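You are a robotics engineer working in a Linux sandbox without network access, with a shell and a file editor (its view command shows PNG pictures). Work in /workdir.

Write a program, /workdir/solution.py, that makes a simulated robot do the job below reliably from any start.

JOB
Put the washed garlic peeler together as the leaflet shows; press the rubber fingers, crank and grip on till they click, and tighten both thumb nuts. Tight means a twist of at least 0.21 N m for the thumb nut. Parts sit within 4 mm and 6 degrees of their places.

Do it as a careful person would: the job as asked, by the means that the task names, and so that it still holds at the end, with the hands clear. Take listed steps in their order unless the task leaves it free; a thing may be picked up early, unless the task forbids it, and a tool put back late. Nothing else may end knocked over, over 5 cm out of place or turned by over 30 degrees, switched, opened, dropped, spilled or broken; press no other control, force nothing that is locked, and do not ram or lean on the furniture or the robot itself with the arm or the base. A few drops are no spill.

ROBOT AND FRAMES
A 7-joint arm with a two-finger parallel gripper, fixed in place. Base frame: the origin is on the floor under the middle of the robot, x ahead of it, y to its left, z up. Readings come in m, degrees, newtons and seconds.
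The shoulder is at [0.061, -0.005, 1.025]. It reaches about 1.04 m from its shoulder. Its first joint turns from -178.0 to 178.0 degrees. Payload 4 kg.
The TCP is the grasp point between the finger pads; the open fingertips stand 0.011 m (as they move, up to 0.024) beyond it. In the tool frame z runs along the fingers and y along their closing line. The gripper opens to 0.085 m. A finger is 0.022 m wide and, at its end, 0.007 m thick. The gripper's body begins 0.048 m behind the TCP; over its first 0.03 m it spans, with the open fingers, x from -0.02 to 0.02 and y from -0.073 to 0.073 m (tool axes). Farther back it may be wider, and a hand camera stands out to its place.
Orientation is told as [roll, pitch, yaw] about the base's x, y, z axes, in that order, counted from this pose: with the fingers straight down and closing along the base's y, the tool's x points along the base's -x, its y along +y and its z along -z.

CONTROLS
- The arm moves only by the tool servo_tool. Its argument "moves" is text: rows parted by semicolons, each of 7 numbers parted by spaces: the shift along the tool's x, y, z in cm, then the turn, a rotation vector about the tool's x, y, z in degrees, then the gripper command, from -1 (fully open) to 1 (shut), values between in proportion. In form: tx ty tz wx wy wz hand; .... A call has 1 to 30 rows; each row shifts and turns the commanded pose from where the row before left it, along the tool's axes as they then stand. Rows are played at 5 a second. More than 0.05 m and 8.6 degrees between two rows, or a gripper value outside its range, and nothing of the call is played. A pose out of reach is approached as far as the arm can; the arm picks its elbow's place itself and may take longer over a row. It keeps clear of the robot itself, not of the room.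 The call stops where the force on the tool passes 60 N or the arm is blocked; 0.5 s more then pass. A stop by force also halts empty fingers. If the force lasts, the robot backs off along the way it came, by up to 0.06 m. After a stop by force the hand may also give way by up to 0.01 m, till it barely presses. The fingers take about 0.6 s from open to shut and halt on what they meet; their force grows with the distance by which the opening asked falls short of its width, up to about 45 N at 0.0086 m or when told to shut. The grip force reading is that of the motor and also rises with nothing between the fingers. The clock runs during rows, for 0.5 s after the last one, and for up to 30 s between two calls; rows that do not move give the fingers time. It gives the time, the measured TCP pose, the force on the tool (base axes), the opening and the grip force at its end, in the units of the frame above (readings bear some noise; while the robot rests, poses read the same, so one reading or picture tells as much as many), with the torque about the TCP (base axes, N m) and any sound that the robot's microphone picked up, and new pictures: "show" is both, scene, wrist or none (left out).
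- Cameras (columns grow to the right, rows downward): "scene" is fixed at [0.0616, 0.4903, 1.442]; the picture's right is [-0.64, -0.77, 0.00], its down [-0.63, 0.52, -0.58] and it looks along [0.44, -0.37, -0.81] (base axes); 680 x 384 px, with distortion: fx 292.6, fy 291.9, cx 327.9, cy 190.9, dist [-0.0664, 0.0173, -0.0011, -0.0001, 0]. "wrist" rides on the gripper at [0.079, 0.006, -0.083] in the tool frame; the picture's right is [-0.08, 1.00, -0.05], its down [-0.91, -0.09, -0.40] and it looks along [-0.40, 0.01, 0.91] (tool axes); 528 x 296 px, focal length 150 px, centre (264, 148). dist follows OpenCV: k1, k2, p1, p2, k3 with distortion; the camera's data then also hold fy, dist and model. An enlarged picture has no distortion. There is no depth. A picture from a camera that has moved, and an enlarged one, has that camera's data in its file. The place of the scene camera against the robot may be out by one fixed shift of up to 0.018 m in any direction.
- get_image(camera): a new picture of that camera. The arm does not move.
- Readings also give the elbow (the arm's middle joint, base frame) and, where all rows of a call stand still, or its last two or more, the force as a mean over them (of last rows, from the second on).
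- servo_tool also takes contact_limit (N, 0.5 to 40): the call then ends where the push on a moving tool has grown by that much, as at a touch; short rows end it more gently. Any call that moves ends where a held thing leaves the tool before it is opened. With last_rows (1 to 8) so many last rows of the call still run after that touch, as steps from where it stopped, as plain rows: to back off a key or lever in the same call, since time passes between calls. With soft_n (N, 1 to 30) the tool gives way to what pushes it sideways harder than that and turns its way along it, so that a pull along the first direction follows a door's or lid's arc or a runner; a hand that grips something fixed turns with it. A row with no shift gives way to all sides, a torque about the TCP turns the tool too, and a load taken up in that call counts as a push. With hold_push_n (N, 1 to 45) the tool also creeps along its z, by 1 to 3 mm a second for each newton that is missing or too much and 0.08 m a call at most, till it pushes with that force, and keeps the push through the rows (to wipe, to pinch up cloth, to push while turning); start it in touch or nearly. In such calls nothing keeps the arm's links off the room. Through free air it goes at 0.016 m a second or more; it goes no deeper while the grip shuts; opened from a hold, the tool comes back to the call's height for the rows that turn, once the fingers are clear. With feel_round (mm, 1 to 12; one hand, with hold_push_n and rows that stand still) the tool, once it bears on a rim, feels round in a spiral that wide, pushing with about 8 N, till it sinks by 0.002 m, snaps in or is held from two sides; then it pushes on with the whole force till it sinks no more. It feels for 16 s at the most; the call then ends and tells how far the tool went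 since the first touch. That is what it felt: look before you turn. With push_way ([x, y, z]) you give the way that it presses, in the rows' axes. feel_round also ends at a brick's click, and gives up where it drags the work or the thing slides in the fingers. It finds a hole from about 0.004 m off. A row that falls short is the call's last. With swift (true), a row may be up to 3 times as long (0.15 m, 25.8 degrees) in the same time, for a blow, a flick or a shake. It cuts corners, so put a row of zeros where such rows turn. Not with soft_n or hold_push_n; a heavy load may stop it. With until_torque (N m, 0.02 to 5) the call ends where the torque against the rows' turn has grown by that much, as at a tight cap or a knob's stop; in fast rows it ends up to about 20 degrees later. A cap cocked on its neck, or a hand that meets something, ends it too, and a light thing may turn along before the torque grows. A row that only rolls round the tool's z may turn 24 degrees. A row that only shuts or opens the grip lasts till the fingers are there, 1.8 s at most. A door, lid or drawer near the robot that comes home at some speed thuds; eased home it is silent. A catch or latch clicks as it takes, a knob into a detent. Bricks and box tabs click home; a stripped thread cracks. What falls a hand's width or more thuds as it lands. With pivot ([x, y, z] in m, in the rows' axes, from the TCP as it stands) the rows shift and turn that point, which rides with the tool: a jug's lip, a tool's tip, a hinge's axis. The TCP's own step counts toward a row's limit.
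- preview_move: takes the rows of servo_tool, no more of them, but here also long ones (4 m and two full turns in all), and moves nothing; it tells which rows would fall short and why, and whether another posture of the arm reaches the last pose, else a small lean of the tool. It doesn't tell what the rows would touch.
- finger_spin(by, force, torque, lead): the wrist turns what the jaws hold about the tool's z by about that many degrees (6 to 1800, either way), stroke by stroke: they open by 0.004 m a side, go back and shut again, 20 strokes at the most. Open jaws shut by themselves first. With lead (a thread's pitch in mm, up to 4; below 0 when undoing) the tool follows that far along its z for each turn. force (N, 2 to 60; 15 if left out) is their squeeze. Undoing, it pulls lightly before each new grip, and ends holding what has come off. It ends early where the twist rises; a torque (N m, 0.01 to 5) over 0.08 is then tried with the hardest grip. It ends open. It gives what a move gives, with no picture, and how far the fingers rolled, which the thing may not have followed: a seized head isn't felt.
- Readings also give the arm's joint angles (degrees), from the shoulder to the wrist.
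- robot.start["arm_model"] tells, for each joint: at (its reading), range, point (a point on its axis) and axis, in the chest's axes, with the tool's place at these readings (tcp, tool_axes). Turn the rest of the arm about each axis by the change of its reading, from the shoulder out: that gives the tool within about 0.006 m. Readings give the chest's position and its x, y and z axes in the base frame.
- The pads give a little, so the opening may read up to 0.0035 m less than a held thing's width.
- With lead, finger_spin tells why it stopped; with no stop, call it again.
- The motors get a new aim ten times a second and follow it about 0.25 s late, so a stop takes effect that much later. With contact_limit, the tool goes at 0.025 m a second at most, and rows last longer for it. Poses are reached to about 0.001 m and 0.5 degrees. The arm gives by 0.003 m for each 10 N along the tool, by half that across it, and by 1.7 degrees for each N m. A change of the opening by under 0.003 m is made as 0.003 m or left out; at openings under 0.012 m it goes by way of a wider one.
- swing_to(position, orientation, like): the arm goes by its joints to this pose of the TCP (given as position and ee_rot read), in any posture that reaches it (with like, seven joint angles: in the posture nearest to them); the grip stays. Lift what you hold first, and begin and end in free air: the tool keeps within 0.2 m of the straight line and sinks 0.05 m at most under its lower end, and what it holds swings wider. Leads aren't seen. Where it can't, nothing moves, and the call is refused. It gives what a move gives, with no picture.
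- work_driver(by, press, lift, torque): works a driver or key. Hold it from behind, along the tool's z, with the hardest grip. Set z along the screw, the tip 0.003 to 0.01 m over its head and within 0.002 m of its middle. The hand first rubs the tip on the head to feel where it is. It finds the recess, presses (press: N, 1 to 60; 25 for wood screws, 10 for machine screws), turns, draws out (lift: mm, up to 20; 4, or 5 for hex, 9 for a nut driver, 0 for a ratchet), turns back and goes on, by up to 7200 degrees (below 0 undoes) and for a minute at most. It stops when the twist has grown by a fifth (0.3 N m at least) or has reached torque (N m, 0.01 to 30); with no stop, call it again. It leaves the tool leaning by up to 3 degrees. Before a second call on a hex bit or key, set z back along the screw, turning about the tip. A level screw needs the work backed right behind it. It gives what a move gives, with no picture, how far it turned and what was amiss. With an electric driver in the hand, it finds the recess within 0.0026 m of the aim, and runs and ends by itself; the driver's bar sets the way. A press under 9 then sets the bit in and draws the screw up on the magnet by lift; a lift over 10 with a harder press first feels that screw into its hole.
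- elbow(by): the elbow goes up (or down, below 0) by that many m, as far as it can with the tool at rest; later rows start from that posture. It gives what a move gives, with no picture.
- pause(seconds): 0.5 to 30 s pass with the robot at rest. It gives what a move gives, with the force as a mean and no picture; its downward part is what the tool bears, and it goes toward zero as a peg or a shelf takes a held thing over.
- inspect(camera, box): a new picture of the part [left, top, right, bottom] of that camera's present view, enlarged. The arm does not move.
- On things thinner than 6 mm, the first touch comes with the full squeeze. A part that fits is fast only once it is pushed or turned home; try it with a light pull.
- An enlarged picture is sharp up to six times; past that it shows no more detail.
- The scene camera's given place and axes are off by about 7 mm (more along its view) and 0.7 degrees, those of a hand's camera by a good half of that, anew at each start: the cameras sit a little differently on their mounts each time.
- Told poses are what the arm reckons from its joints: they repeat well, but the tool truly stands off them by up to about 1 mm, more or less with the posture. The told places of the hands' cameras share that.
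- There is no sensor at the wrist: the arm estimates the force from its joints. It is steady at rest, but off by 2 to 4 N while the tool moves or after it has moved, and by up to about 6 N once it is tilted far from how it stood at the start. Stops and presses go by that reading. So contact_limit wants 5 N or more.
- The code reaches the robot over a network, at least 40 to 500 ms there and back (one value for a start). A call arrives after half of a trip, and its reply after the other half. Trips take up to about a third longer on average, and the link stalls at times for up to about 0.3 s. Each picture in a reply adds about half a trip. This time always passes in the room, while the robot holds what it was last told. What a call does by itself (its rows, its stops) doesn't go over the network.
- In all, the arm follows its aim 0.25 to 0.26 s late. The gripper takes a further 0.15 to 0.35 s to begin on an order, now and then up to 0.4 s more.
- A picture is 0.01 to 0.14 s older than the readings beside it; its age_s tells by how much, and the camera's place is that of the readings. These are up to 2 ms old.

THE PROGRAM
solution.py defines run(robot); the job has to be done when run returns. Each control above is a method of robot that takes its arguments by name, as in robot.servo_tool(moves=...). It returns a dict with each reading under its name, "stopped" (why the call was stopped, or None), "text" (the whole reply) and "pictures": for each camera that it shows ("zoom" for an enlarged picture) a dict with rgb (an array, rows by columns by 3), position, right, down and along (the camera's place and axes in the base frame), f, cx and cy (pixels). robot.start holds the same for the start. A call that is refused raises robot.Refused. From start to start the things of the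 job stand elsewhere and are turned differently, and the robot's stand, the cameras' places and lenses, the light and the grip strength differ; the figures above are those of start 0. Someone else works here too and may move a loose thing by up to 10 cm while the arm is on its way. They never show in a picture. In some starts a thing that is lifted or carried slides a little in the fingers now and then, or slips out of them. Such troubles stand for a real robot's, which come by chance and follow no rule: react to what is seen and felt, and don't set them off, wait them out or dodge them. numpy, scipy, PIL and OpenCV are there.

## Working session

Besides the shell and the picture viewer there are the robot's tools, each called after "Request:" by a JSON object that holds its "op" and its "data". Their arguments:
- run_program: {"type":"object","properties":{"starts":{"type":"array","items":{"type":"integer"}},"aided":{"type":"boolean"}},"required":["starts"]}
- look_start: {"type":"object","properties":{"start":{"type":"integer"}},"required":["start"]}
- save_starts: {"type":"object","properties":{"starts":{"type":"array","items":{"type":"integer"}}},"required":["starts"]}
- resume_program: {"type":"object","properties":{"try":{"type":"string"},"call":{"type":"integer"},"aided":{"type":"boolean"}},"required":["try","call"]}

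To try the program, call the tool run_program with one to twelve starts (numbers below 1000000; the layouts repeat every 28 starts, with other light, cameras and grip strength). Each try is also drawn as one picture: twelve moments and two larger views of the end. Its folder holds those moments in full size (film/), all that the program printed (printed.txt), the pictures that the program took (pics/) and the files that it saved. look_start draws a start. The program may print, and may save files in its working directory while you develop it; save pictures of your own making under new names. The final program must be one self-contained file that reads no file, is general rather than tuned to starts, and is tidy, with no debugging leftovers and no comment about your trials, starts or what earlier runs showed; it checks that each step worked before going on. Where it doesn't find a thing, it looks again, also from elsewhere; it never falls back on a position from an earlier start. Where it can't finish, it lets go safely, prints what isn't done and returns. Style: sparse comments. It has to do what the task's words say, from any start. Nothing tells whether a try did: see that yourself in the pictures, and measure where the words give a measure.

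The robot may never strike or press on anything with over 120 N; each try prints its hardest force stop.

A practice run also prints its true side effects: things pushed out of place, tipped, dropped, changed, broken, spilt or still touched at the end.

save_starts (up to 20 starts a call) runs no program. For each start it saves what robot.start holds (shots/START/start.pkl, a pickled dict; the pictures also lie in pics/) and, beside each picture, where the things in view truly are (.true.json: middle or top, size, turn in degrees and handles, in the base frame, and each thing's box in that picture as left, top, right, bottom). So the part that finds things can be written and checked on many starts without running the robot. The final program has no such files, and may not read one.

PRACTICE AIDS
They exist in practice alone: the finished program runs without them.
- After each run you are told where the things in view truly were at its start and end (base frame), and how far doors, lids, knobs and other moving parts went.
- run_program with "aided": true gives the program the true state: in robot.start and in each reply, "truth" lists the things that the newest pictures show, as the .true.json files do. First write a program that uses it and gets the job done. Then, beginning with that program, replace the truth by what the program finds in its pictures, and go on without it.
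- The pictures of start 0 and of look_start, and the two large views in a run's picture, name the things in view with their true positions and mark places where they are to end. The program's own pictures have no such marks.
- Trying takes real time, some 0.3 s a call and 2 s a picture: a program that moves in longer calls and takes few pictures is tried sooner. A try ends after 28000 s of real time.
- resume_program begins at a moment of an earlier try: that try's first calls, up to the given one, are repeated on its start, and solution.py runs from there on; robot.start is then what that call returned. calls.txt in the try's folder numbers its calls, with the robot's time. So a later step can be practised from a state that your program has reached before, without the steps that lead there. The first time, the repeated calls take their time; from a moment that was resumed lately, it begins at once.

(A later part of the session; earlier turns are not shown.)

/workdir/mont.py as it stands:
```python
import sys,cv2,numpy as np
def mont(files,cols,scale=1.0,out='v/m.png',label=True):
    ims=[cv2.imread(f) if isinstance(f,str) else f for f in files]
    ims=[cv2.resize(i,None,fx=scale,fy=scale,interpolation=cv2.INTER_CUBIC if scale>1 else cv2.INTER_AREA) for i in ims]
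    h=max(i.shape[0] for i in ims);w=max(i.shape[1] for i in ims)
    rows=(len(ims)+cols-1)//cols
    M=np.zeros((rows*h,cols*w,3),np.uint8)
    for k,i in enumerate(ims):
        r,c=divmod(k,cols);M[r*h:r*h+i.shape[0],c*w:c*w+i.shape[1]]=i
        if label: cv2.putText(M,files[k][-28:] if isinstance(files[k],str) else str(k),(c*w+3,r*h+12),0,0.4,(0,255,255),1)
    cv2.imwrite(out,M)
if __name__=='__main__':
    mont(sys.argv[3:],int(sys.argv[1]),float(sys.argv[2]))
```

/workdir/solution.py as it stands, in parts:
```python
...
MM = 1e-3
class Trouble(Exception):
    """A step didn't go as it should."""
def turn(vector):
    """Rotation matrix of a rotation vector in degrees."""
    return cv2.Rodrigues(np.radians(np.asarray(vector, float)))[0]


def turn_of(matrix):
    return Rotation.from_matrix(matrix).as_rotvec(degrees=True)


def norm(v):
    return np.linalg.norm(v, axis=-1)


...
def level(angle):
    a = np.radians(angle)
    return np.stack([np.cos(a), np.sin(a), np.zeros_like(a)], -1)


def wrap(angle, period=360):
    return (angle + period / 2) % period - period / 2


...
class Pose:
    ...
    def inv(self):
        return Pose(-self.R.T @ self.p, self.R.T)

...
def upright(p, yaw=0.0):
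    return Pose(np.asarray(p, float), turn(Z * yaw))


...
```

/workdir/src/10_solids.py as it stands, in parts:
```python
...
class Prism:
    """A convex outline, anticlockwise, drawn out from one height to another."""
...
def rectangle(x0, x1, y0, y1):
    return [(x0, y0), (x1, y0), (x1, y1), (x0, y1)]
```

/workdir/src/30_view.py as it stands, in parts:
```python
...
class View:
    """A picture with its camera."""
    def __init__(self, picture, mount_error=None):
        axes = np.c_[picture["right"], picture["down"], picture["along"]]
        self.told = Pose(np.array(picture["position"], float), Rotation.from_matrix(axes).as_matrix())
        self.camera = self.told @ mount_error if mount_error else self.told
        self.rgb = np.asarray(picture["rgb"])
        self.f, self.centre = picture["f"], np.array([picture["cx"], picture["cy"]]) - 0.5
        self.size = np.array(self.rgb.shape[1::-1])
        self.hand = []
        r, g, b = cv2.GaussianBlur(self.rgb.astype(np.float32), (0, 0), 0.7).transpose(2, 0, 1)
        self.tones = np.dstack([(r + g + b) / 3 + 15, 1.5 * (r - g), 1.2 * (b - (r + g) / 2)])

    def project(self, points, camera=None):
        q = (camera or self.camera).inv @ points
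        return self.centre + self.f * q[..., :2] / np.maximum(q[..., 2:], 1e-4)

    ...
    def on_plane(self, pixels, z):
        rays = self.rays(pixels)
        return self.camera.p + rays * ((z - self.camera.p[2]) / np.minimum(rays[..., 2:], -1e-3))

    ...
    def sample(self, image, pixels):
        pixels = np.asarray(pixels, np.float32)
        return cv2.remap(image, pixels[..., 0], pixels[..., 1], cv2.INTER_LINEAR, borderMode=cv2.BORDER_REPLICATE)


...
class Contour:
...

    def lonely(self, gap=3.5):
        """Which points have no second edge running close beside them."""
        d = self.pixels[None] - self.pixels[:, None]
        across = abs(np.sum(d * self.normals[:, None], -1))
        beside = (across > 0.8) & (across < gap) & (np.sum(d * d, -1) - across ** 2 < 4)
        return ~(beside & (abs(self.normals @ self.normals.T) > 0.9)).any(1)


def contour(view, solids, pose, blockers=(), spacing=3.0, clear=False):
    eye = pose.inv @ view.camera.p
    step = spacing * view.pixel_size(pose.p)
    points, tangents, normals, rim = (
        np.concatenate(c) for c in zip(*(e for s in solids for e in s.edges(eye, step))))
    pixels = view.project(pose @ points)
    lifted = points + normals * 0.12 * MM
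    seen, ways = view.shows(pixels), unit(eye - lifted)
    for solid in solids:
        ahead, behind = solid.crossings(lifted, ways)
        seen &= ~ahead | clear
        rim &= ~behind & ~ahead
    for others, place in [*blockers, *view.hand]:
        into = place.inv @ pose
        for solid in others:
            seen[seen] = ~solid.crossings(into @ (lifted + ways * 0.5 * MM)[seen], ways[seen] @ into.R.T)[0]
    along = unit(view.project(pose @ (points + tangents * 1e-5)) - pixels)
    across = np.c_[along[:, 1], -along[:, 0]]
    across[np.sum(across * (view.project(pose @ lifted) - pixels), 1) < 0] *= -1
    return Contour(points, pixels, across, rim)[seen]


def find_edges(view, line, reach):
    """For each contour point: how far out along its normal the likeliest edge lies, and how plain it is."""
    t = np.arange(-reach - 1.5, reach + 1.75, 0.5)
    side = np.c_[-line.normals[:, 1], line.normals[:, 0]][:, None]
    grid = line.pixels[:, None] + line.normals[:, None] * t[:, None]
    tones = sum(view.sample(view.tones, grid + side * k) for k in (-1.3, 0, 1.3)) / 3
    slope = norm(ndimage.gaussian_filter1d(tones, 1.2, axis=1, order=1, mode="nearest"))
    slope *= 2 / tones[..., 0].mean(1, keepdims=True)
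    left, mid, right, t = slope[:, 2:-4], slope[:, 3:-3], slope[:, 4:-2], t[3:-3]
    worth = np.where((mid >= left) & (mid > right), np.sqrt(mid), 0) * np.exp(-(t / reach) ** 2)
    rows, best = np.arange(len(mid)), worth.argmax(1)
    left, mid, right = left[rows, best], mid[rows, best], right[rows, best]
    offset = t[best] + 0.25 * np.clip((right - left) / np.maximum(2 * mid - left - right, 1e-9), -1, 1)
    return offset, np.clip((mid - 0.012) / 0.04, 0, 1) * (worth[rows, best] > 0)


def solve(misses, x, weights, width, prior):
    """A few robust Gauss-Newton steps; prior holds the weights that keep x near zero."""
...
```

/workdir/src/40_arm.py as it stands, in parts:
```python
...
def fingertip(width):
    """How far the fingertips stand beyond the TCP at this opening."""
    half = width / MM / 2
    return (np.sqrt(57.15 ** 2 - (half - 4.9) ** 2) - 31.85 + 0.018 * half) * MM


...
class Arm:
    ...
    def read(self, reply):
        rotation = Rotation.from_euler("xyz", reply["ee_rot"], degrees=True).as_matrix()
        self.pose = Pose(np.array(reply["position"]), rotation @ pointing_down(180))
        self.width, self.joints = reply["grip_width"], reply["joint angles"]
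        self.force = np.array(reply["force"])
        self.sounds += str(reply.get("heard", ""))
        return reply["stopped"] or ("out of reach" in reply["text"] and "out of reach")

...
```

```bash
cd /workdir && cat > ds.py <<'EOF'
import pickle,glob,sys,time,json,os
import numpy as np,cv2
from mont import mont
np.set_printoptions(precision=2,suppress=True,linewidth=200)
RUNS=[d for d in sorted(glob.glob('runs/010_*')+glob.glob('runs/013_*')) if not d.endswith('105')]
def stream(path):
    out=[]
    with open(path,'rb') as f:
        while True:
            try: out.append(pickle.load(f))
            except (EOFError,pickle.UnpicklingError): return out
def load(d):
    o=stream(d+'/data.pkl');start,o=o[0],o[1:];truth=[]
    for t in start['truth']+[t for x in o for t in x['truth'] or []]:
        if all(np.linalg.norm(np.subtract(t['centre'],u['centre']))>.01 for u in truth): truth.append(t)
    return start,o,truth
def bgr(p): return np.ascontiguousarray((p['rgb'] if isinstance(p,dict) else p.rgb)[...,::-1])
def draw(view,lines,k=1,im=None):
    if im is None: im=cv2.resize(bgr(view),None,fx=k,fy=k,interpolation=cv2.INTER_CUBIC)
    for l in lines:
        for u,o in zip(l.pixels,l.outer): cv2.circle(im,tuple(np.round(((u+.5)*k-.5)*16).astype(int)),10,(0,255,0) if o else (255,0,255),-1,cv2.LINE_AA,4)
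    return im
EOF
python3 - <<'EOF'
from ds import *
ims=[]
for d in RUNS:
    st,o,T=load(d)
    b=T[0];L=[t for t in T if t['name']=='leaflet'];G=[t for t in T if t['name']=='crank grip']
    print(d[-3:],len(T),[(t['size'],t['yaw'],t['tilt'],round(t['foot_top_z'][1]-t['foot_top_z'][0],3),round(float(np.degrees(np.arctan2(t['centre'][1],t['centre'][0]-.06))))) for t in L],[(t['tilt']) for t in G],b['size'][0],round(st['pictures']['wrist']['f']),set(t['name'] for t in T)-{'peeler base','skin pan','thrust collar','rotor','peeler drum','peeler lid','brass bush','feed stopper','rubber finger','thumb nut','crank','crank grip','leaflet'})
    ims.append(bgr([x for x in o if x['tag']=='survey'][4]['pic']))
mont(ims,4,.9)
EOF
```

```text
100 16 [] [] 0.192 128 set()
101 16 [] [] 0.192 150 set()
102 16 [] [] 0.199 128 set()
103 16 [] [] 0.19 123 set()
104 16 [] [] 0.193 136 set()
106 16 [] [] 0.189 148 set()
107 16 [] [] 0.186 149 set()
108 16 [] [] 0.188 145 set()
109 16 [] [] 0.188 136 set()
110 16 [] [] 0.197 145 set()
111 16 [] [] 0.19 136 set()
113 16 [] [] 0.197 151 set()
114 16 [] [] 0.199 130 set()
115 16 [] [] 0.187 126 set()
117 16 [] [] 0.186 146 set()
119 16 [] [] 0.187 133 set()
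120 16 [] [] 0.189 126 set()
122 16 [] [] 0.186 122 set()
123 16 [] [] 0.193 121 set()
124 16 [] [] 0.189 142 set()
125 16 [] [] 0.197 123 set()
126 16 [] [] 0.191 124 set()
133 16 [] [] 0.2 148 set()
```

View /workdir/v/m.png

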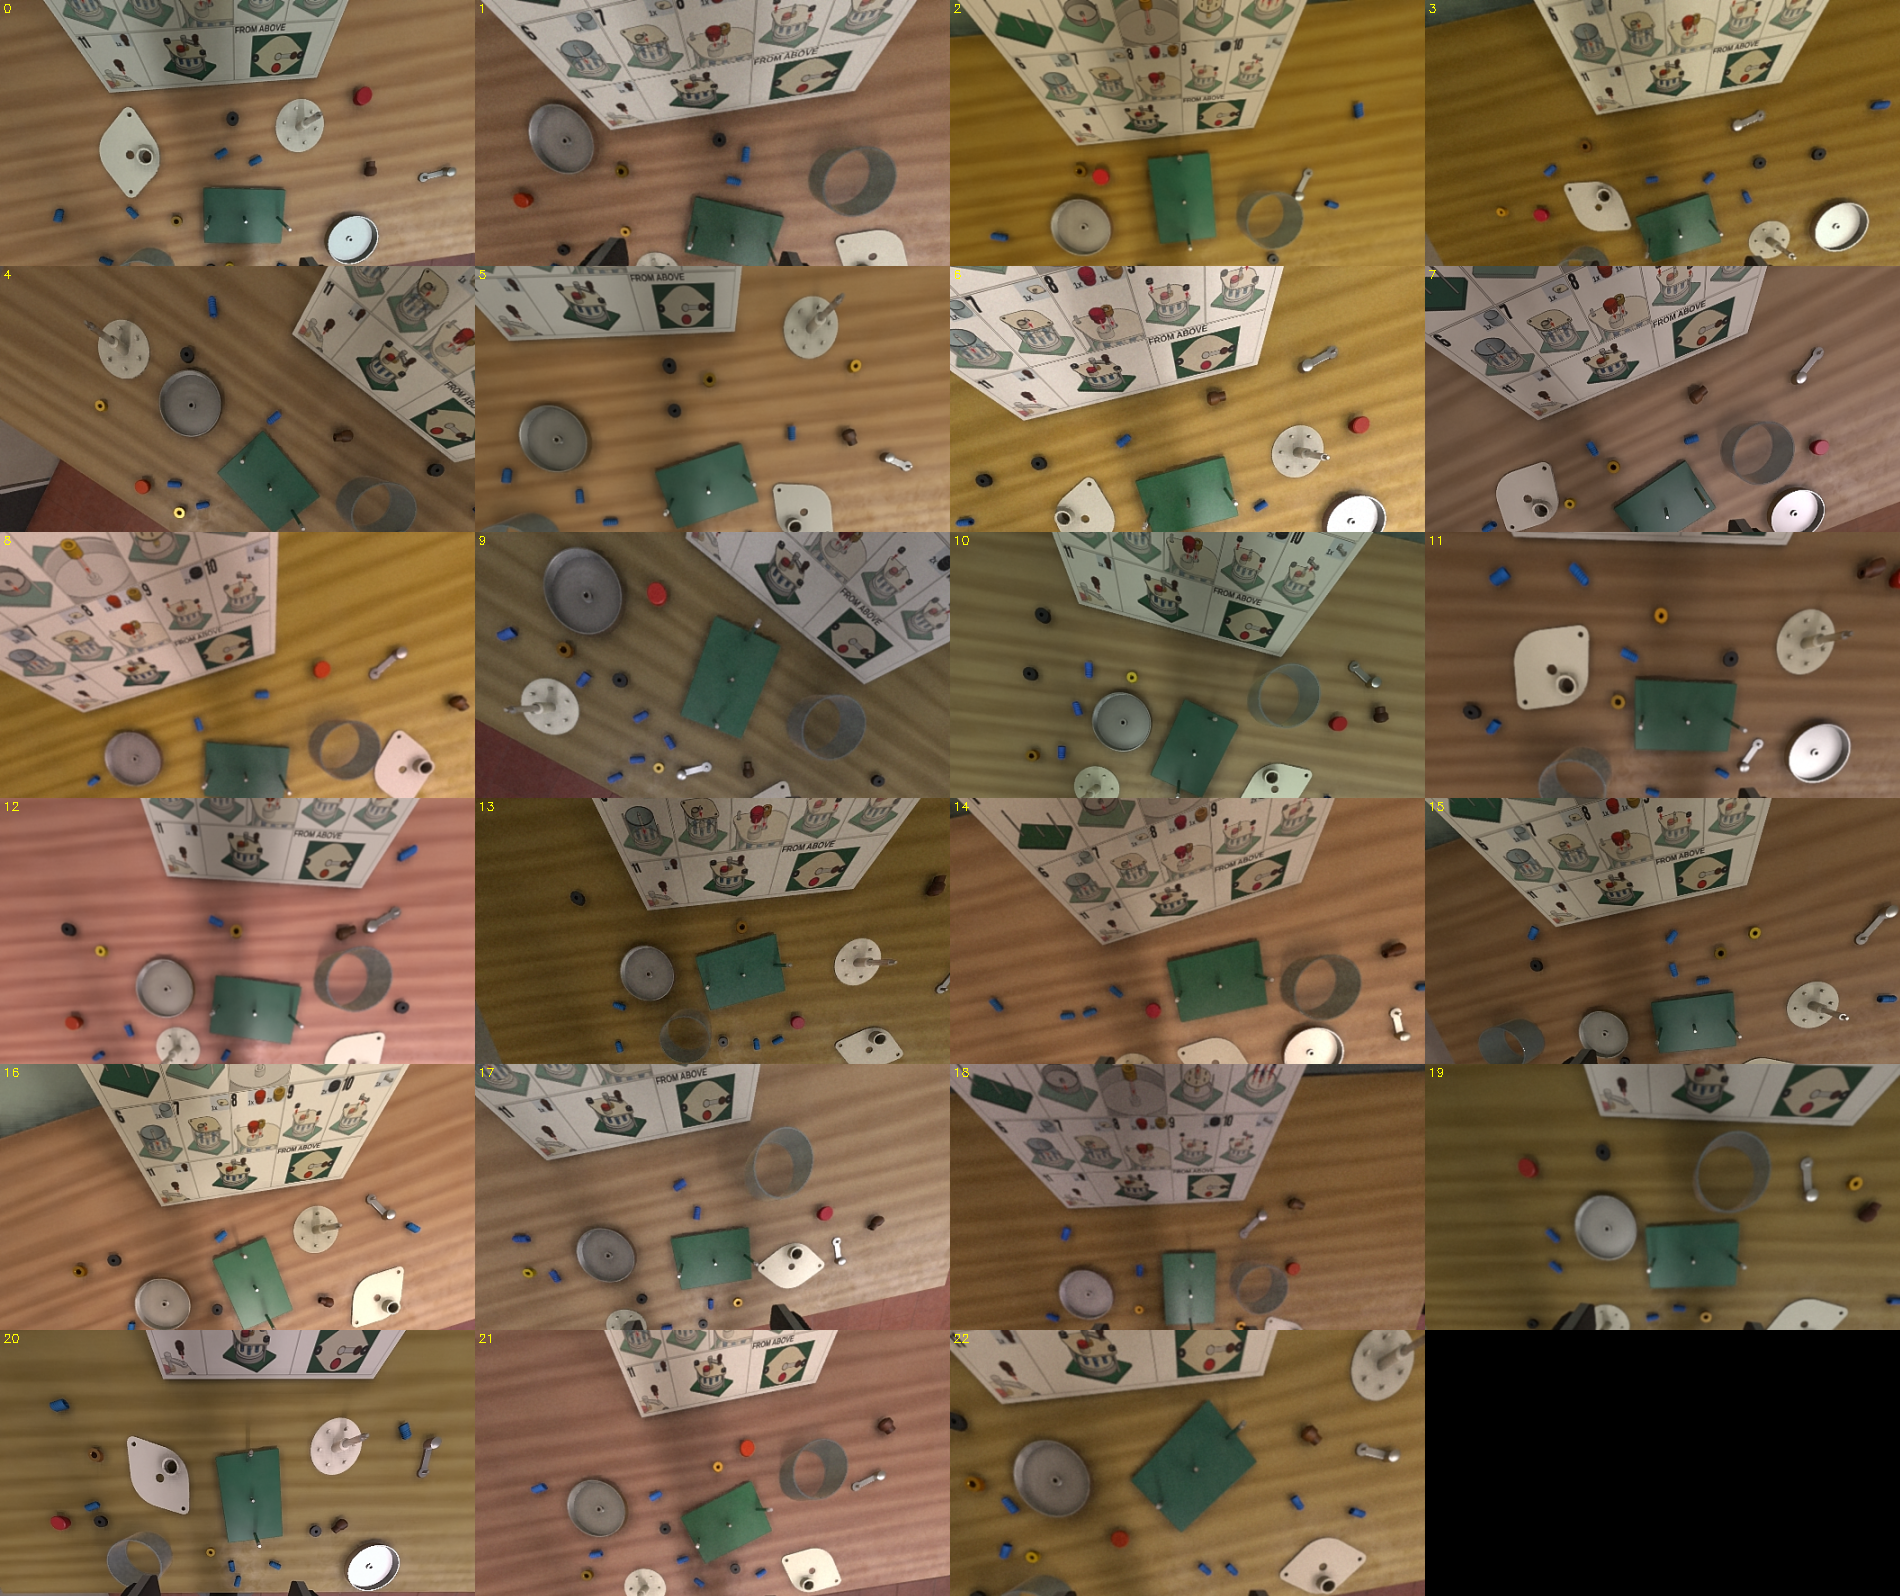

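```bash
cd /workdir && python3 - <<'EOF'
s=open('src/30_view.py').read()
s=s.replace('''        self.hand = []
        r, g, b = cv2.GaussianBlur(self.rgb.astype(np.float32), (0, 0), 0.7).transpose(2, 0, 1)
        self.tones = np.dstack([(r + g + b) / 3 + 15, 1.5 * (r - g), 1.2 * (b - (r + g) / 2)])
''','''        self.hand, self.fields = [], {}
        self.smooth = cv2.GaussianBlur(self.rgb.astype(np.float32), (0, 0), 0.7)
        r, g, b = self.smooth.transpose(2, 0, 1)
        self.tones = np.dstack([(r + g + b) / 3 + 15, 1.5 * (r - g), 1.2 * (b - (r + g) / 2)])

    def edge_field(self, blur):
        """Per pixel, the edge's direction as a doubled angle; its length nears 1 on a plain edge."""
        if blur not in self.fields:
            tones = cv2.GaussianBlur(self.tones, (0, 0), blur)
            dy, dx = np.gradient(tones, axis=(0, 1)) / tones[..., :1]
            xx, yy, xy = (dx * dx).sum(2), (dy * dy).sum(2), (dx * dy).sum(2)
            floor = max(4 * np.median((xx + yy)[::4, ::4]), (0.02 / blur) ** 2)
            self.fields[blur] = np.dstack([xx - yy, 2 * xy]) / (xx + yy + np.float32(floor))[..., None]
        return self.fields[blur]
''')
s=s.replace('''def find_edges(''','''def agreement(view, line, shifts, blur):
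    """How well the picture's edges run along the contour, for each shift of it and each point."""
    nx, ny = line.normals.T
    field = view.sample(view.edge_field(blur), line.pixels + shifts[:, None])
    return field[..., 0] * (nx * nx - ny * ny) + field[..., 1] * 2 * nx * ny


def best_shift(view, line, reach):
    stride = 1 + int(reach / 14)
    steps = np.arange(-(reach // stride), reach // stride + 1) * stride
    shifts = np.dstack(np.meshgrid(steps, steps)).reshape(-1, 2)
    scores = agreement(view, line[::1 + len(line) // 160], shifts, 0.4 + 0.6 * stride).mean(1)
    best = np.argmax(scores - 0.03 * norm(shifts) / reach)
    return shifts[best], scores[best]


def find_edges(''')
s=s.replace('''    def lonely(''','''    def __len__(self):
        return len(self.points)

    def lonely(''')
open('src/30_view.py','w').write(s)
EOF
cat > src/50_eyes.py <<'EOF'
# ---------------------------------------------------------------- the hand and its camera

PLATE, PLATE_EDGE = rectangle(-99.6, 99.6, -69.65, 69.65), 12.4


def hand_boxes(width):
    """The gripper as boxes (x, y and z ranges in the tool frame); the two pads come first."""
    y, tip = width / MM / 2, fingertip(width) / MM
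    halves = [[(-11, 11), (y, y + 7), (tip - 38, tip)],
              [(-8, 8), (y + 7, y + 14), (tip - 38, tip - 6)],
              [(-20, 20), (y + 1, y + 19), (tip - 56, tip - 37)],
              [(-14, 14), (y + 7, y + 31), (-48, tip - 50)],
              [(-20, 20), (0, 58 + 0.36 * y), (-80, -46)]]
    boxes = [[x, sorted(np.multiply(span, side)), z] for x, span, z in halves for side in (1, -1)]
    return MM * np.array(boxes + [[(-38, 38), (-55, 55), (-110, -78)], [(-53, 95), (-25, 25), (-125, -80)],
                                  [(-47, 78), (-47, 47), (-190, -110)], [(-48, 48), (-48, 48), (-330, -190)]])


def pad_solids(width):
    """The two pads with their rounded ends, in the frame PAD_FRAME of the tool."""
    y, tip = width / MM / 2 + 0.14, fingertip(width) / MM
    corner = level(np.linspace(0, 90, 7))[:, :2] * 5 + [6, tip - 5]
    outline = np.r_[[[11, tip - 37]], corner, (corner * [-1, 1])[::-1], [[-11, tip - 37]]]
    return [Prism(outline, y, y + 6.55, scale=MM), Prism(outline, -y - 6.55, -y, scale=MM)]


PAD_FRAME = Pose(np.zeros(3), np.c_[X, Z, -Y])


def find_plate(view, table):
    """The green base plate's rough pose, or None."""
    r, g, b = cv2.GaussianBlur(view.smooth, (0, 0), 0.8).transpose(2, 0, 1)
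    green = (g - r) / (r + g + b + 30) * (g > 0.9 * b)
    best, pose = 0.6, None
    for limit in 0.0, 0.03, 0.07, 0.12:
        for border in cv2.findContours(np.uint8(green > limit), cv2.RETR_LIST, cv2.CHAIN_APPROX_NONE)[0]:
            if len(border) < 40:
                continue
            points = np.float32(view.on_plane(border[:, 0], table + PLATE_EDGE * MM)[:, :2])
            middle, sides, angle = cv2.minAreaRect(points)
            short, long = np.sort(sides) + 1e-6
            score = cv2.contourArea(points) / short / long - abs(np.log(long / 0.19)) - abs(np.log(short / 0.134))
            if score > best:
                best, pose = score, upright([*middle, table], angle + 90 * (sides[1] > sides[0]))
    return pose


def calibrate(plate_views, pad_views, base):
    """Fits the camera's seat on the hand, the plate's pose and the size of the parts, all together."""
    def unpack(x):
        return Pose(x[:3] * MM, turn(x[3:6])), upright(base.p + x[6:9] * MM, base.yaw + x[9]), (0.96 + x[10] / 100) * MM

    def misses(x):
        error, pose, scale = unpack(x)
        out = []
        for view, points, normals, found, _ in seen:
            places = view.tool @ (PAD_FRAME @ points) if view in pad_views else pose @ (points * scale)
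            out.append(np.sum(normals * (view.project(places, view.told @ error) - found), 1))
        return np.concatenate(out)

    x = np.zeros(11)
    for stage, (slide, reach) in enumerate([(60, 14), (20, 8), (0, 4), (0, 2), (20, 5), (8, 3), (0, 2.5), (0, 2)]):
        error, pose, scale = unpack(x)
        seen = []
        for view in plate_views + pad_views * (stage >= 4):
            view.camera = view.told @ error
            if view in pad_views:
                line = contour(view, pad_solids(view.width), view.tool @ PAD_FRAME, blockers=None)
                _, along, across = line.points.T - [[0], [fingertip(view.width)], [0]]
                line = line[line.outer & (along > -30 * MM) & ((abs(across) < view.width / 2 + 2 * MM) | (along > -9 * MM))]
                points = line.points
            else:
                line = contour(view, [Prism(PLATE, 0, PLATE_EDGE, scale=scale)], pose, spacing=5)
                line = line[line.outer & (line.points[:, 2] > 0.99 * PLATE_EDGE * scale)]
                points = line.points / scale
            if len(line) < 20:
                continue
            if slide:
                line.pixels += best_shift(view, line, slide)[0]
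            offset, weight = find_edges(view, line, reach)
            seen.append((view, points, line.normals, line.pixels + line.normals * offset[:, None], weight))
        if len(seen) < 3:
            raise Trouble("the base isn't seen well enough")
        x = solve(misses, x, np.concatenate([s[-1] for s in seen]), reach / 2, [0.05] * 3 + [3] * 3 + [1e-3] * 5)
    return *unpack(x), np.mean(abs(misses(x)) < 1)


EOF
sed -i 's/for others, place in \[\*blockers, \*view.hand\]:/for others, place in [] if blockers is None else [*blockers, *view.hand]:/' src/30_view.py
cat > t_cal2.py <<'EOF'
from ds import *
for f in sorted(glob.glob('src/[0-5]*.py')): exec(open(f).read())
def views(st,o,tag,E=None):
    class R: start=st
    mount=Arm(R).first_pose.inv@View(st['pictures']['wrist']).told;out=[]
    for x in o:
        if x['tag']==tag:
            v=View(x['pic'],E);v.tool=v.told@mount.inv;v.width=x['width'];v.info=x
            v.hand=[([Prism(rectangle(*b[0],*b[1]),*b[2]) for b in hand_boxes(v.width)[:10]+[-.002,.002]],v.tool)];out.append(v)
    return out
if __name__=='__main__':
  res={}
  for d in RUNS:
    st,o,T=load(d);b=T[0];s0=(sum(b['size'])+sum(T[1]['size'][:2])+sum(T[5]['size'][:2])+T[4]['size'][0])/(.455+.266+.328+.124)
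    P,N,D=views(st,o,'plate'),views(st,o,'near'),views(st,o,'pads')
    B=find_plate(N[1],.742)
    for vs in (P+N,):
        t=time.time();E,B2,s,q=calibrate(vs,D,B)
        print(d[-3:],E.p/MM,turn_of(E.R),'base',(B2.p-[*b['centre'][:2],np.mean([t['foot_top_z'][0] for t in T]+[t['centre'][2]-t['size'][2]/2 for t in T[:8]]*4)])/MM,round(wrap(B2.yaw-b['yaw'],180),2),'scale%%%.2f'%((s/MM/s0-1)*100),'q%.2f t%.1f'%(q,time.time()-t))
    res[d]=(E.p,E.R,B2.p,B2.R,s)
  pickle.dump(res,open('cal2.pkl','wb'))
EOF
python3 t_cal2.py
```

```text
100 [-1.08 -0.7  -6.01] [-0.07 -0.36 -0.15] base [ 0.26 -0.94  0.09] -0.52 scale%0.08 q0.99 t0.5
101 [ 6.26 -0.32 -6.59] [ 0.13 -0.56  0.09] base [ 0.89 -1.29 -0.2 ] -0.08 scale%0.30 q0.97 t0.4
102 [-2.12 -2.11 -5.2 ] [-0.18  0.22 -0.08] base [ 1.97 -0.4   0.64] -0.02 scale%0.03 q0.86 t0.5
103 [-2.64  1.21  8.33] [ 0.07 -0.16  0.17] base [0.95 0.5  0.47] -0.36 scale%0.31 q0.97 t0.5Traceback (most recent call last):
  File "/workdir/t_cal2.py", line 18, in <module>
    t=time.time();E,B2,s,q=calibrate(vs,D,B)
                           ~~~~~~~~~^^^^^^^^
  File "<string>", line 63, in calibrate
  File "<string>", line 51, in unpack
AttributeError: 'NoneType' object has no attribute 'p'
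```

```bash
cd /workdir && python3 - <<'EOF'
from t_cal2 import *
ims=[]
for d in RUNS:
    st,o,T=load(d);b=T[0]
    r=[]
    for tag in ('survey','plate','near'):
        for v in views(st,o,tag):
            B=find_plate(v,.742);r.append(-1 if B is None else round(norm((B.p-b['centre'])[:2])/MM))
    print(d[-3:],r)
    if d[-3:] in('104','102'):
        for v in views(st,o,'near')+views(st,o,'pads'):
            if d[-3:]=='102':
                E,B2,s,q=calibrate(views(st,o,'plate')+views(st,o,'near'),views(st,o,'pads'),upright([*b['centre'][:2],.742],b['yaw']));v.camera=v.told@E
                ims.append(draw(v,[contour(v,pad_solids(v.width),v.tool@PAD_FRAME,None),contour(v,[Prism(PLATE,0,PLATE_EDGE,scale=s)],B2)]))
            else: ims.append(draw(v,[contour(v,[Prism(rectangle(*b[0],*b[1]),*b[2]) for b in hand_boxes(v.width)[:10]],v.tool,None)]))
mont(ims,3)
EOF
```

```text
100 [8, 9, 8, 6, 8, 7, 13, 9, 7, 2, 10, -1, 3, 10, 23]
101 [5, 3, 5, 6, 2, -1, 7, 3, 5, 5, 5, -1, 7, 1, 10]
102 [2, 2, 3, 4, 1, 4, 8, 5, 2, 3, 3, 3, 6, 12, 13]
103 [9, 9, 4, 4, 5, 14, 12, 10, 3, 0, 4, -1, 4, 4, 6]
104 [4, 4, 0, -1, 8, 4, 7, 4, 2, 2, 11, 17, 17, -1, 10]
106 [11, 2, 6, 4, 5, -1, 8, 3, 6, 3, 5, -1, 2, 21, -1]
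107 [6, 3, 3, -1, 2, 11, 19, 2, 3, 6, 2, -1, 2, 4, 21]
108 [8, 2, 9, -1, 1, -1, -1, 2, 4, 1, 9, -1, 3, 19, 18]
109 [5, 5, 4, -1, 4, -1, 11, 5, 5, 4, 4, -1, 3, 10, 11]
110 [50, -1, -1, 2, 2, 6, 5, -1, 2, 3, 1, 9, 15, 19, 7]
111 [12, 3, 5, 1, 9, -1, 1, 2, 4, 2, 12, 7, 7, 22, 15]
113 [5, -1, 4, 3, 2, 5, 5, -1, 4, -1, 5, 4, 3, 7, 14]
114 [8, 3, 2, 4, 2, 6, 4, 3, 6, 11, 0, 10, 9, -1, 8]
115 [14, 3, 5, 2, 1, 8, 7, 3, 6, 1, 1, 0, 2, 7, 8]
117 [8, 5, 4, 2, 4, 5, 8, 5, 3, 13, 5, 4, 3, 9, 2]
119 [7, 1, 5, -1, 4, 6, 5, 1, -1, -1, 4, 6, 4, 11, 6]
120 [6, 9, 8, 6, 2, 21, 6, 12, 7, 7, 10, 4, 17, 15, 9]
122 [8, 4, 7, 7, 3, 5, 9, 5, 10, -1, 4, 10, 9, 7, 11]
123 [5, 1, 5, 4, 3, 9, 3, 2, 5, 2, 3, 5, 3, 3, 5]
124 [5, 3, 2, 2, 1, 1, 4, 7, 11, -1, 3, 8, 3, 5, 11]
125 [7, -1, 3, 3, 4, 6, 7, 29, 1, 3, 4, 7, 4, -1, 17]
126 [11, 9, 15, 12, 4, 5, 11, 7, 15, 1, 3, 5, 4, 14, 7]
133 [-1, -1, -1, 5, 5, 5, -1, -1, 13, 6, 5, 11, 3, 6, 4]
```

View /workdir/v/m.png

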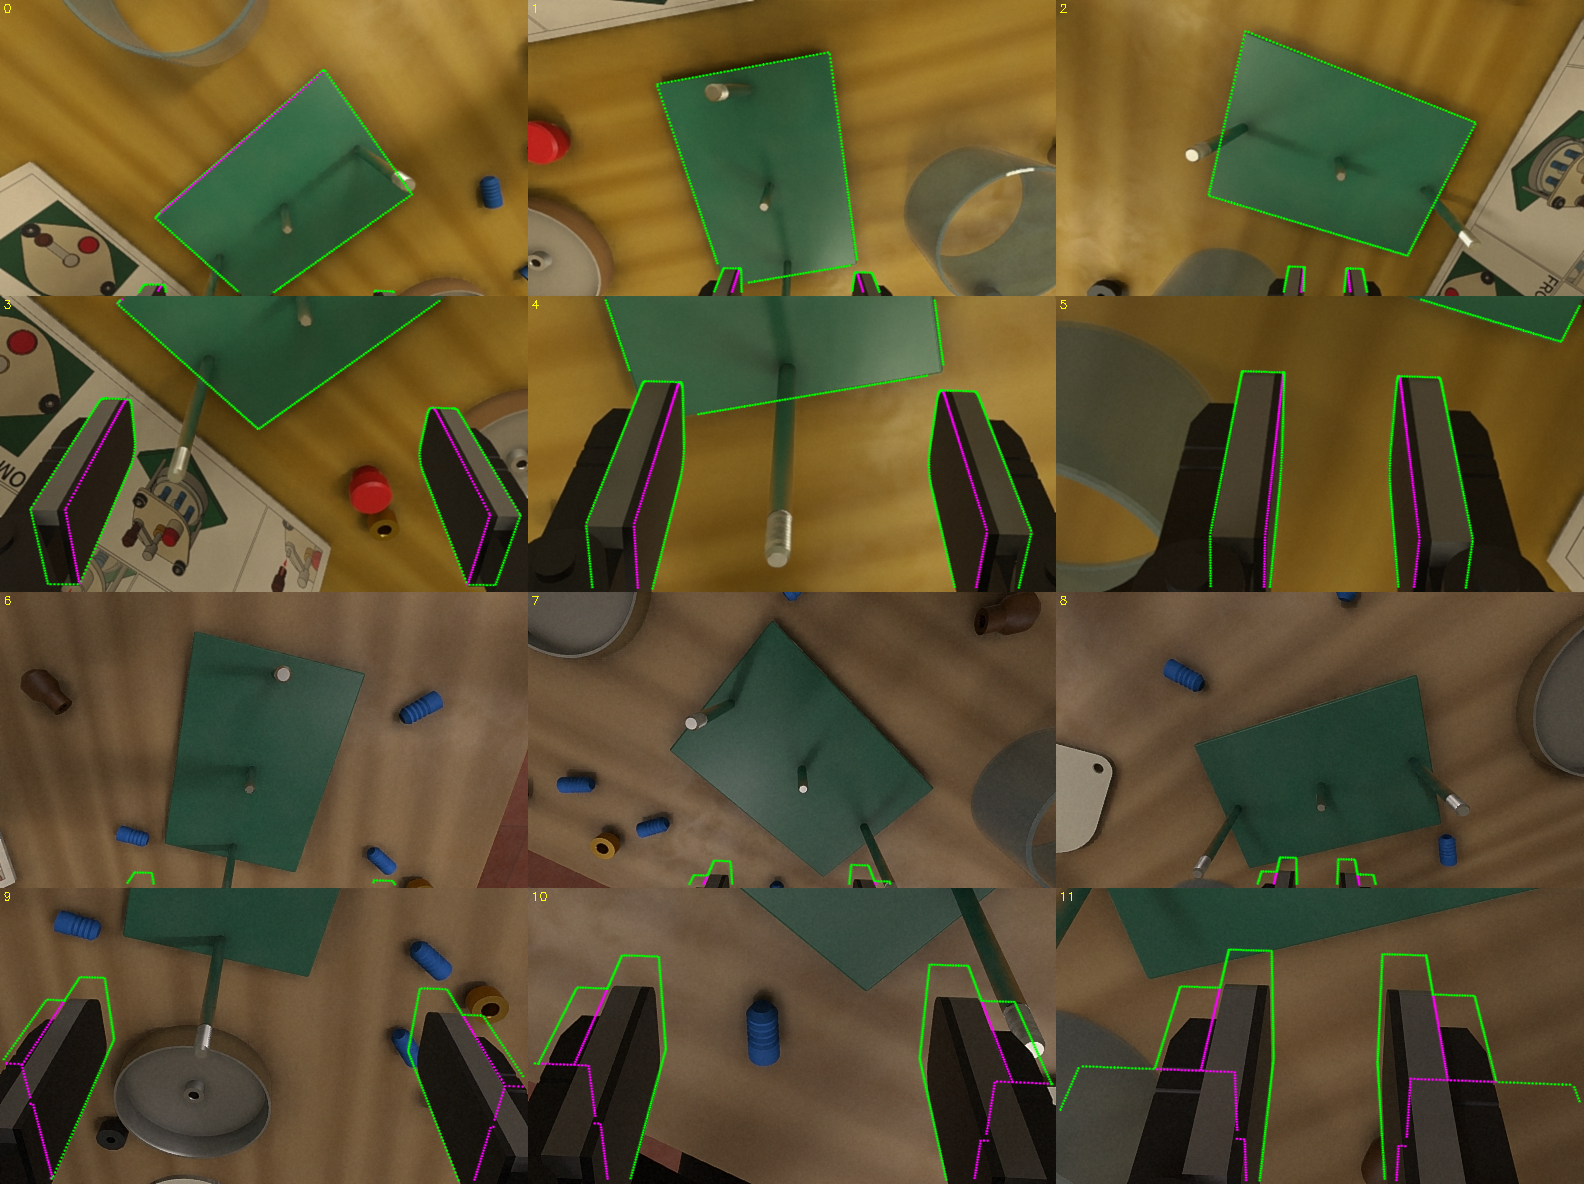

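```bash
cd /workdir && python3 - <<'EOF'
s=open('t_cal2.py').read()
s=s.replace("B=find_plate(N[1],.742)","V=views(st,o,'survey');Bs=[B for B in (find_plate(v,.742) for v in V) if B];B=min(Bs,key=lambda a:sum(norm(a.p-c.p) for c in Bs))")
s=s.replace("    res[d]=","        E3,B3,s3,q3=calibrate(V+N,D,B);print('      survey+near: dE',(E3.p-E.p)/MM,turn_of(E3.R@E.R.T),'dB',(B3.p-B2.p)/MM,'ds %.2f'%((s3/s-1)*100))\n    res[d]=")
open('t_cal2.py','w').write(s)
EOF
python3 t_cal2.py | paste - - | sed 's/  */ /g; s/survey+near://'
```

```text
100 [-1.08 -0.7 -6.01] [-0.07 -0.36 -0.15] base [ 0.26 -0.94 0.09] -0.52 scale%0.08 q0.99 t0.5	  dE [ 0.03 -0.03 0.01] [-0.01 -0.02 -0. ] dB [ 0.04 -0.07 0.02] ds -0.02
101 [ 6.26 -0.32 -6.59] [ 0.13 -0.56 0.09] base [ 0.89 -1.29 -0.2 ] -0.08 scale%0.30 q0.97 t0.4	  dE [-0.02 0.1 -0.01] [0.04 0.01 0.01] dB [-0. -0.23 -1.03] ds 0.41
102 [-2.12 -2.11 -5.2 ] [-0.18 0.22 -0.08] base [ 1.97 -0.4 0.64] -0.02 scale%0.02 q0.86 t0.4	  dE [-0.2 0.03 0.05] [ 0.01 0.07 -0.03] dB [-0.05 -0.17 0.47] ds -0.17
103 [-2.64 1.21 8.33] [ 0.07 -0.16 0.17] base [0.95 0.5 0.47] -0.36 scale%0.31 q0.97 t0.4	  dE [ 0.03 -0.02 0.02] [-0.02 -0.03 -0.05] dB [-0.03 -0.18 0.66] ds -0.18
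104 [-0.1 -2.75 4.79] [-0.24 -0.01 -0.19] base [ 0.57 0.28 -0.99] -0.44 scale%0.22 q0.99 t0.4	  dE [ 0.06 -0.01 0.03] [-0.01 -0.01 0.05] dB [-0.04 0.05 0.49] ds -0.05
106 [ 3.69 -4.98 -7.39] [-0.67 -0.05 -0.03] base [-0.55 -0.27 -0.57] -0.0 scale%0.21 q0.92 t0.4	  dE [ 0.04 -0.15 -0.14] [-0.04 0. 0.02] dB [-0.01 0.07 -0.69] ds 0.27
107 [-0.04 -0.43 2.68] [ 0.11 -0.38 0.21] base [ 0.39 -0.06 -0.97] 0.4 scale%0.25 q0.98 t0.4	  dE [-0.12 -0.04 0.01] [-0.02 0.04 -0.05] dB [ 0. -0.06 0.51] ds -0.12
108 [ 1.01 -2.36 2.98] [-0.21 -0.1 -0.18] base [-0.13 -0.42 0.26] -0.32 scale%0.19 q0.97 t0.4	  dE [-0.06 0.01 -0.12] [0.01 0.03 0.01] dB [-0.06 0.07 -1.2 ] ds 0.37
109 [-0.04 -1.89 2.78] [-0.56 -0.15 -0.22] base [ 0.25 -0.06 -0.02] 0.13 scale%-0.05 q0.91 t0.4	  dE [ 0.03 -0.03 -0.05] [-0. -0.01 0.02] dB [ 0.05 -0.09 -0.71] ds 0.22
110 [-1.27 -0.98 0.18] [ 0.43 0.54 -0.13] base [ 0.08 -0.28 0.24] -0.02 scale%-0.06 q0.97 t0.4	  dE [-0.08 0.01 0.01] [ 0. 0.02 -0.04] dB [0.01 0. 0.13] ds -0.07
111 [ 3.36 -1.79 -2.91] [ 0.29 0.17 -0.51] base [ 0.32 0.09 -0.85] -0.47 scale%0.27 q0.99 t0.4	  dE [ 0.04 0. -0.02] [ 0. -0.01 0.01] dB [ 0.04 0.03 -0.25] ds 0.13
113 [-1.15 -1.6 -4.47] [-0.31 0.46 -0. ] base [-0.37 0.43 0.22] 0.23 scale%-0.08 q0.98 t0.4	  dE [-0.08 -0.11 0. ] [-0.05 0.04 0.01] dB [-0.05 0.04 0.24] ds -0.11
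114 [ 2.5 -2.16 1.63] [-0.1 0.11 0.27] base [-0.51 0.28 -0.12] 0.38 scale%-0.17 q0.97 t0.4	  dE [0.02 0. 0.01] [ 0. -0.01 -0.01] dB [-0.01 -0.03 0.04] ds -0.01
115 [ 1.35 -2.82 0.85] [-0.07 0.3 0.2 ] base [ 0.32 -0.46 -1.03] -0.48 scale%-0.02 q0.98 t0.4	  dE [-0.07 0.05 -0.01] [ 0.02 0.03 -0.02] dB [ 0.05 -0.06 -0.16] ds 0.03
117 [-0.3 -0.68 -4.37] [-0.1 -0.24 0.09] base [-0.71 0.03 -0.88] 0.03 scale%0.10 q0.99 t0.4	  dE [ 0.26 -0.05 0.02] [-0.02 -0.09 0.07] dB [-0.01 0.08 0.39] ds -0.16
119 [5.63 0.44 3.02] [0.42 0.03 0.09] base [-0.7 -0.37 0.35] 0.14 scale%-0.10 q0.92 t0.4	  dE [ 0.06 -0.01 -0. ] [-0. -0.01 0.05] dB [ 0.02 0.17 -0.74] ds 0.23
120 [3.54 0.62 3.83] [-0.28 -0.14 0.17] base [-0.55 -0.79 -0.89] -0.1 scale%0.19 q0.98 t0.4	  dE [-0.04 -0.03 -0.01] [-0.01 0.02 0. ] dB [ 0.02 -0.01 -0.29] ds 0.14
122 [-1.03 -1.24 3.49] [0.15 0.16 0.08] base [ 0.5 -0.03 -0.95] -0.4 scale%0.17 q0.84 t0.4	  dE [-0.04 0. -0. ] [ 0. 0.01 -0.02] dB [-0.04 0.01 -0.13] ds 0.06
123 [ 2.79 1.49 -1.28] [ 0.23 -0.2 -0.37] base [-0.52 0.48 -0.02] -0.11 scale%0.33 q0.88 t0.4	  dE [ 0.11 -0.04 -0.05] [-0.02 -0.03 0.08] dB [ 0.03 0.1 -0.62] ds 0.26
124 [-0.8 1.23 -5.39] [ 0.01 -0.12 0.08] base [-0.46 0.96 -1.56] 0.41 scale%0.11 q0.98 t0.4	  dE [-0.34 0.24 -0.02] [ 0.1 0.12 -0.14] dB [ 0.03 -0.07 -0.71] ds 0.26
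125 [2.02 1.12 2.69] [ 0.15 0.21 -0.11] base [0.17 0.54 0.07] -0.11 scale%-0.08 q0.98 t0.4	  dE [ 0.03 0.03 -0.01] [ 0.02 -0.02 -0.01] dB [ 0.06 -0.04 -0.23] ds 0.07
126 [ 3.08 -3.4 -9.29] [-0.07 0.13 0.13] base [-0.25 0.04 -0.78] -0.36 scale%0.09 q0.99 t0.4	  dE [-0.01 -0.05 -0. ] [-0.02 -0. -0.02] dB [-0.02 0.04 -0.45] ds 0.19
133 [1.22 0.41 4.69] [0.04 0.3 0.25] base [ 0.06 -0.76 -0.54] -0.11 scale%-0.05 q0.98 t0.4	  dE [ 0.01 -0.03 0.01] [-0.01 -0.01 -0.01] dB [-0.01 0.01 -0.13] ds 0.01
```

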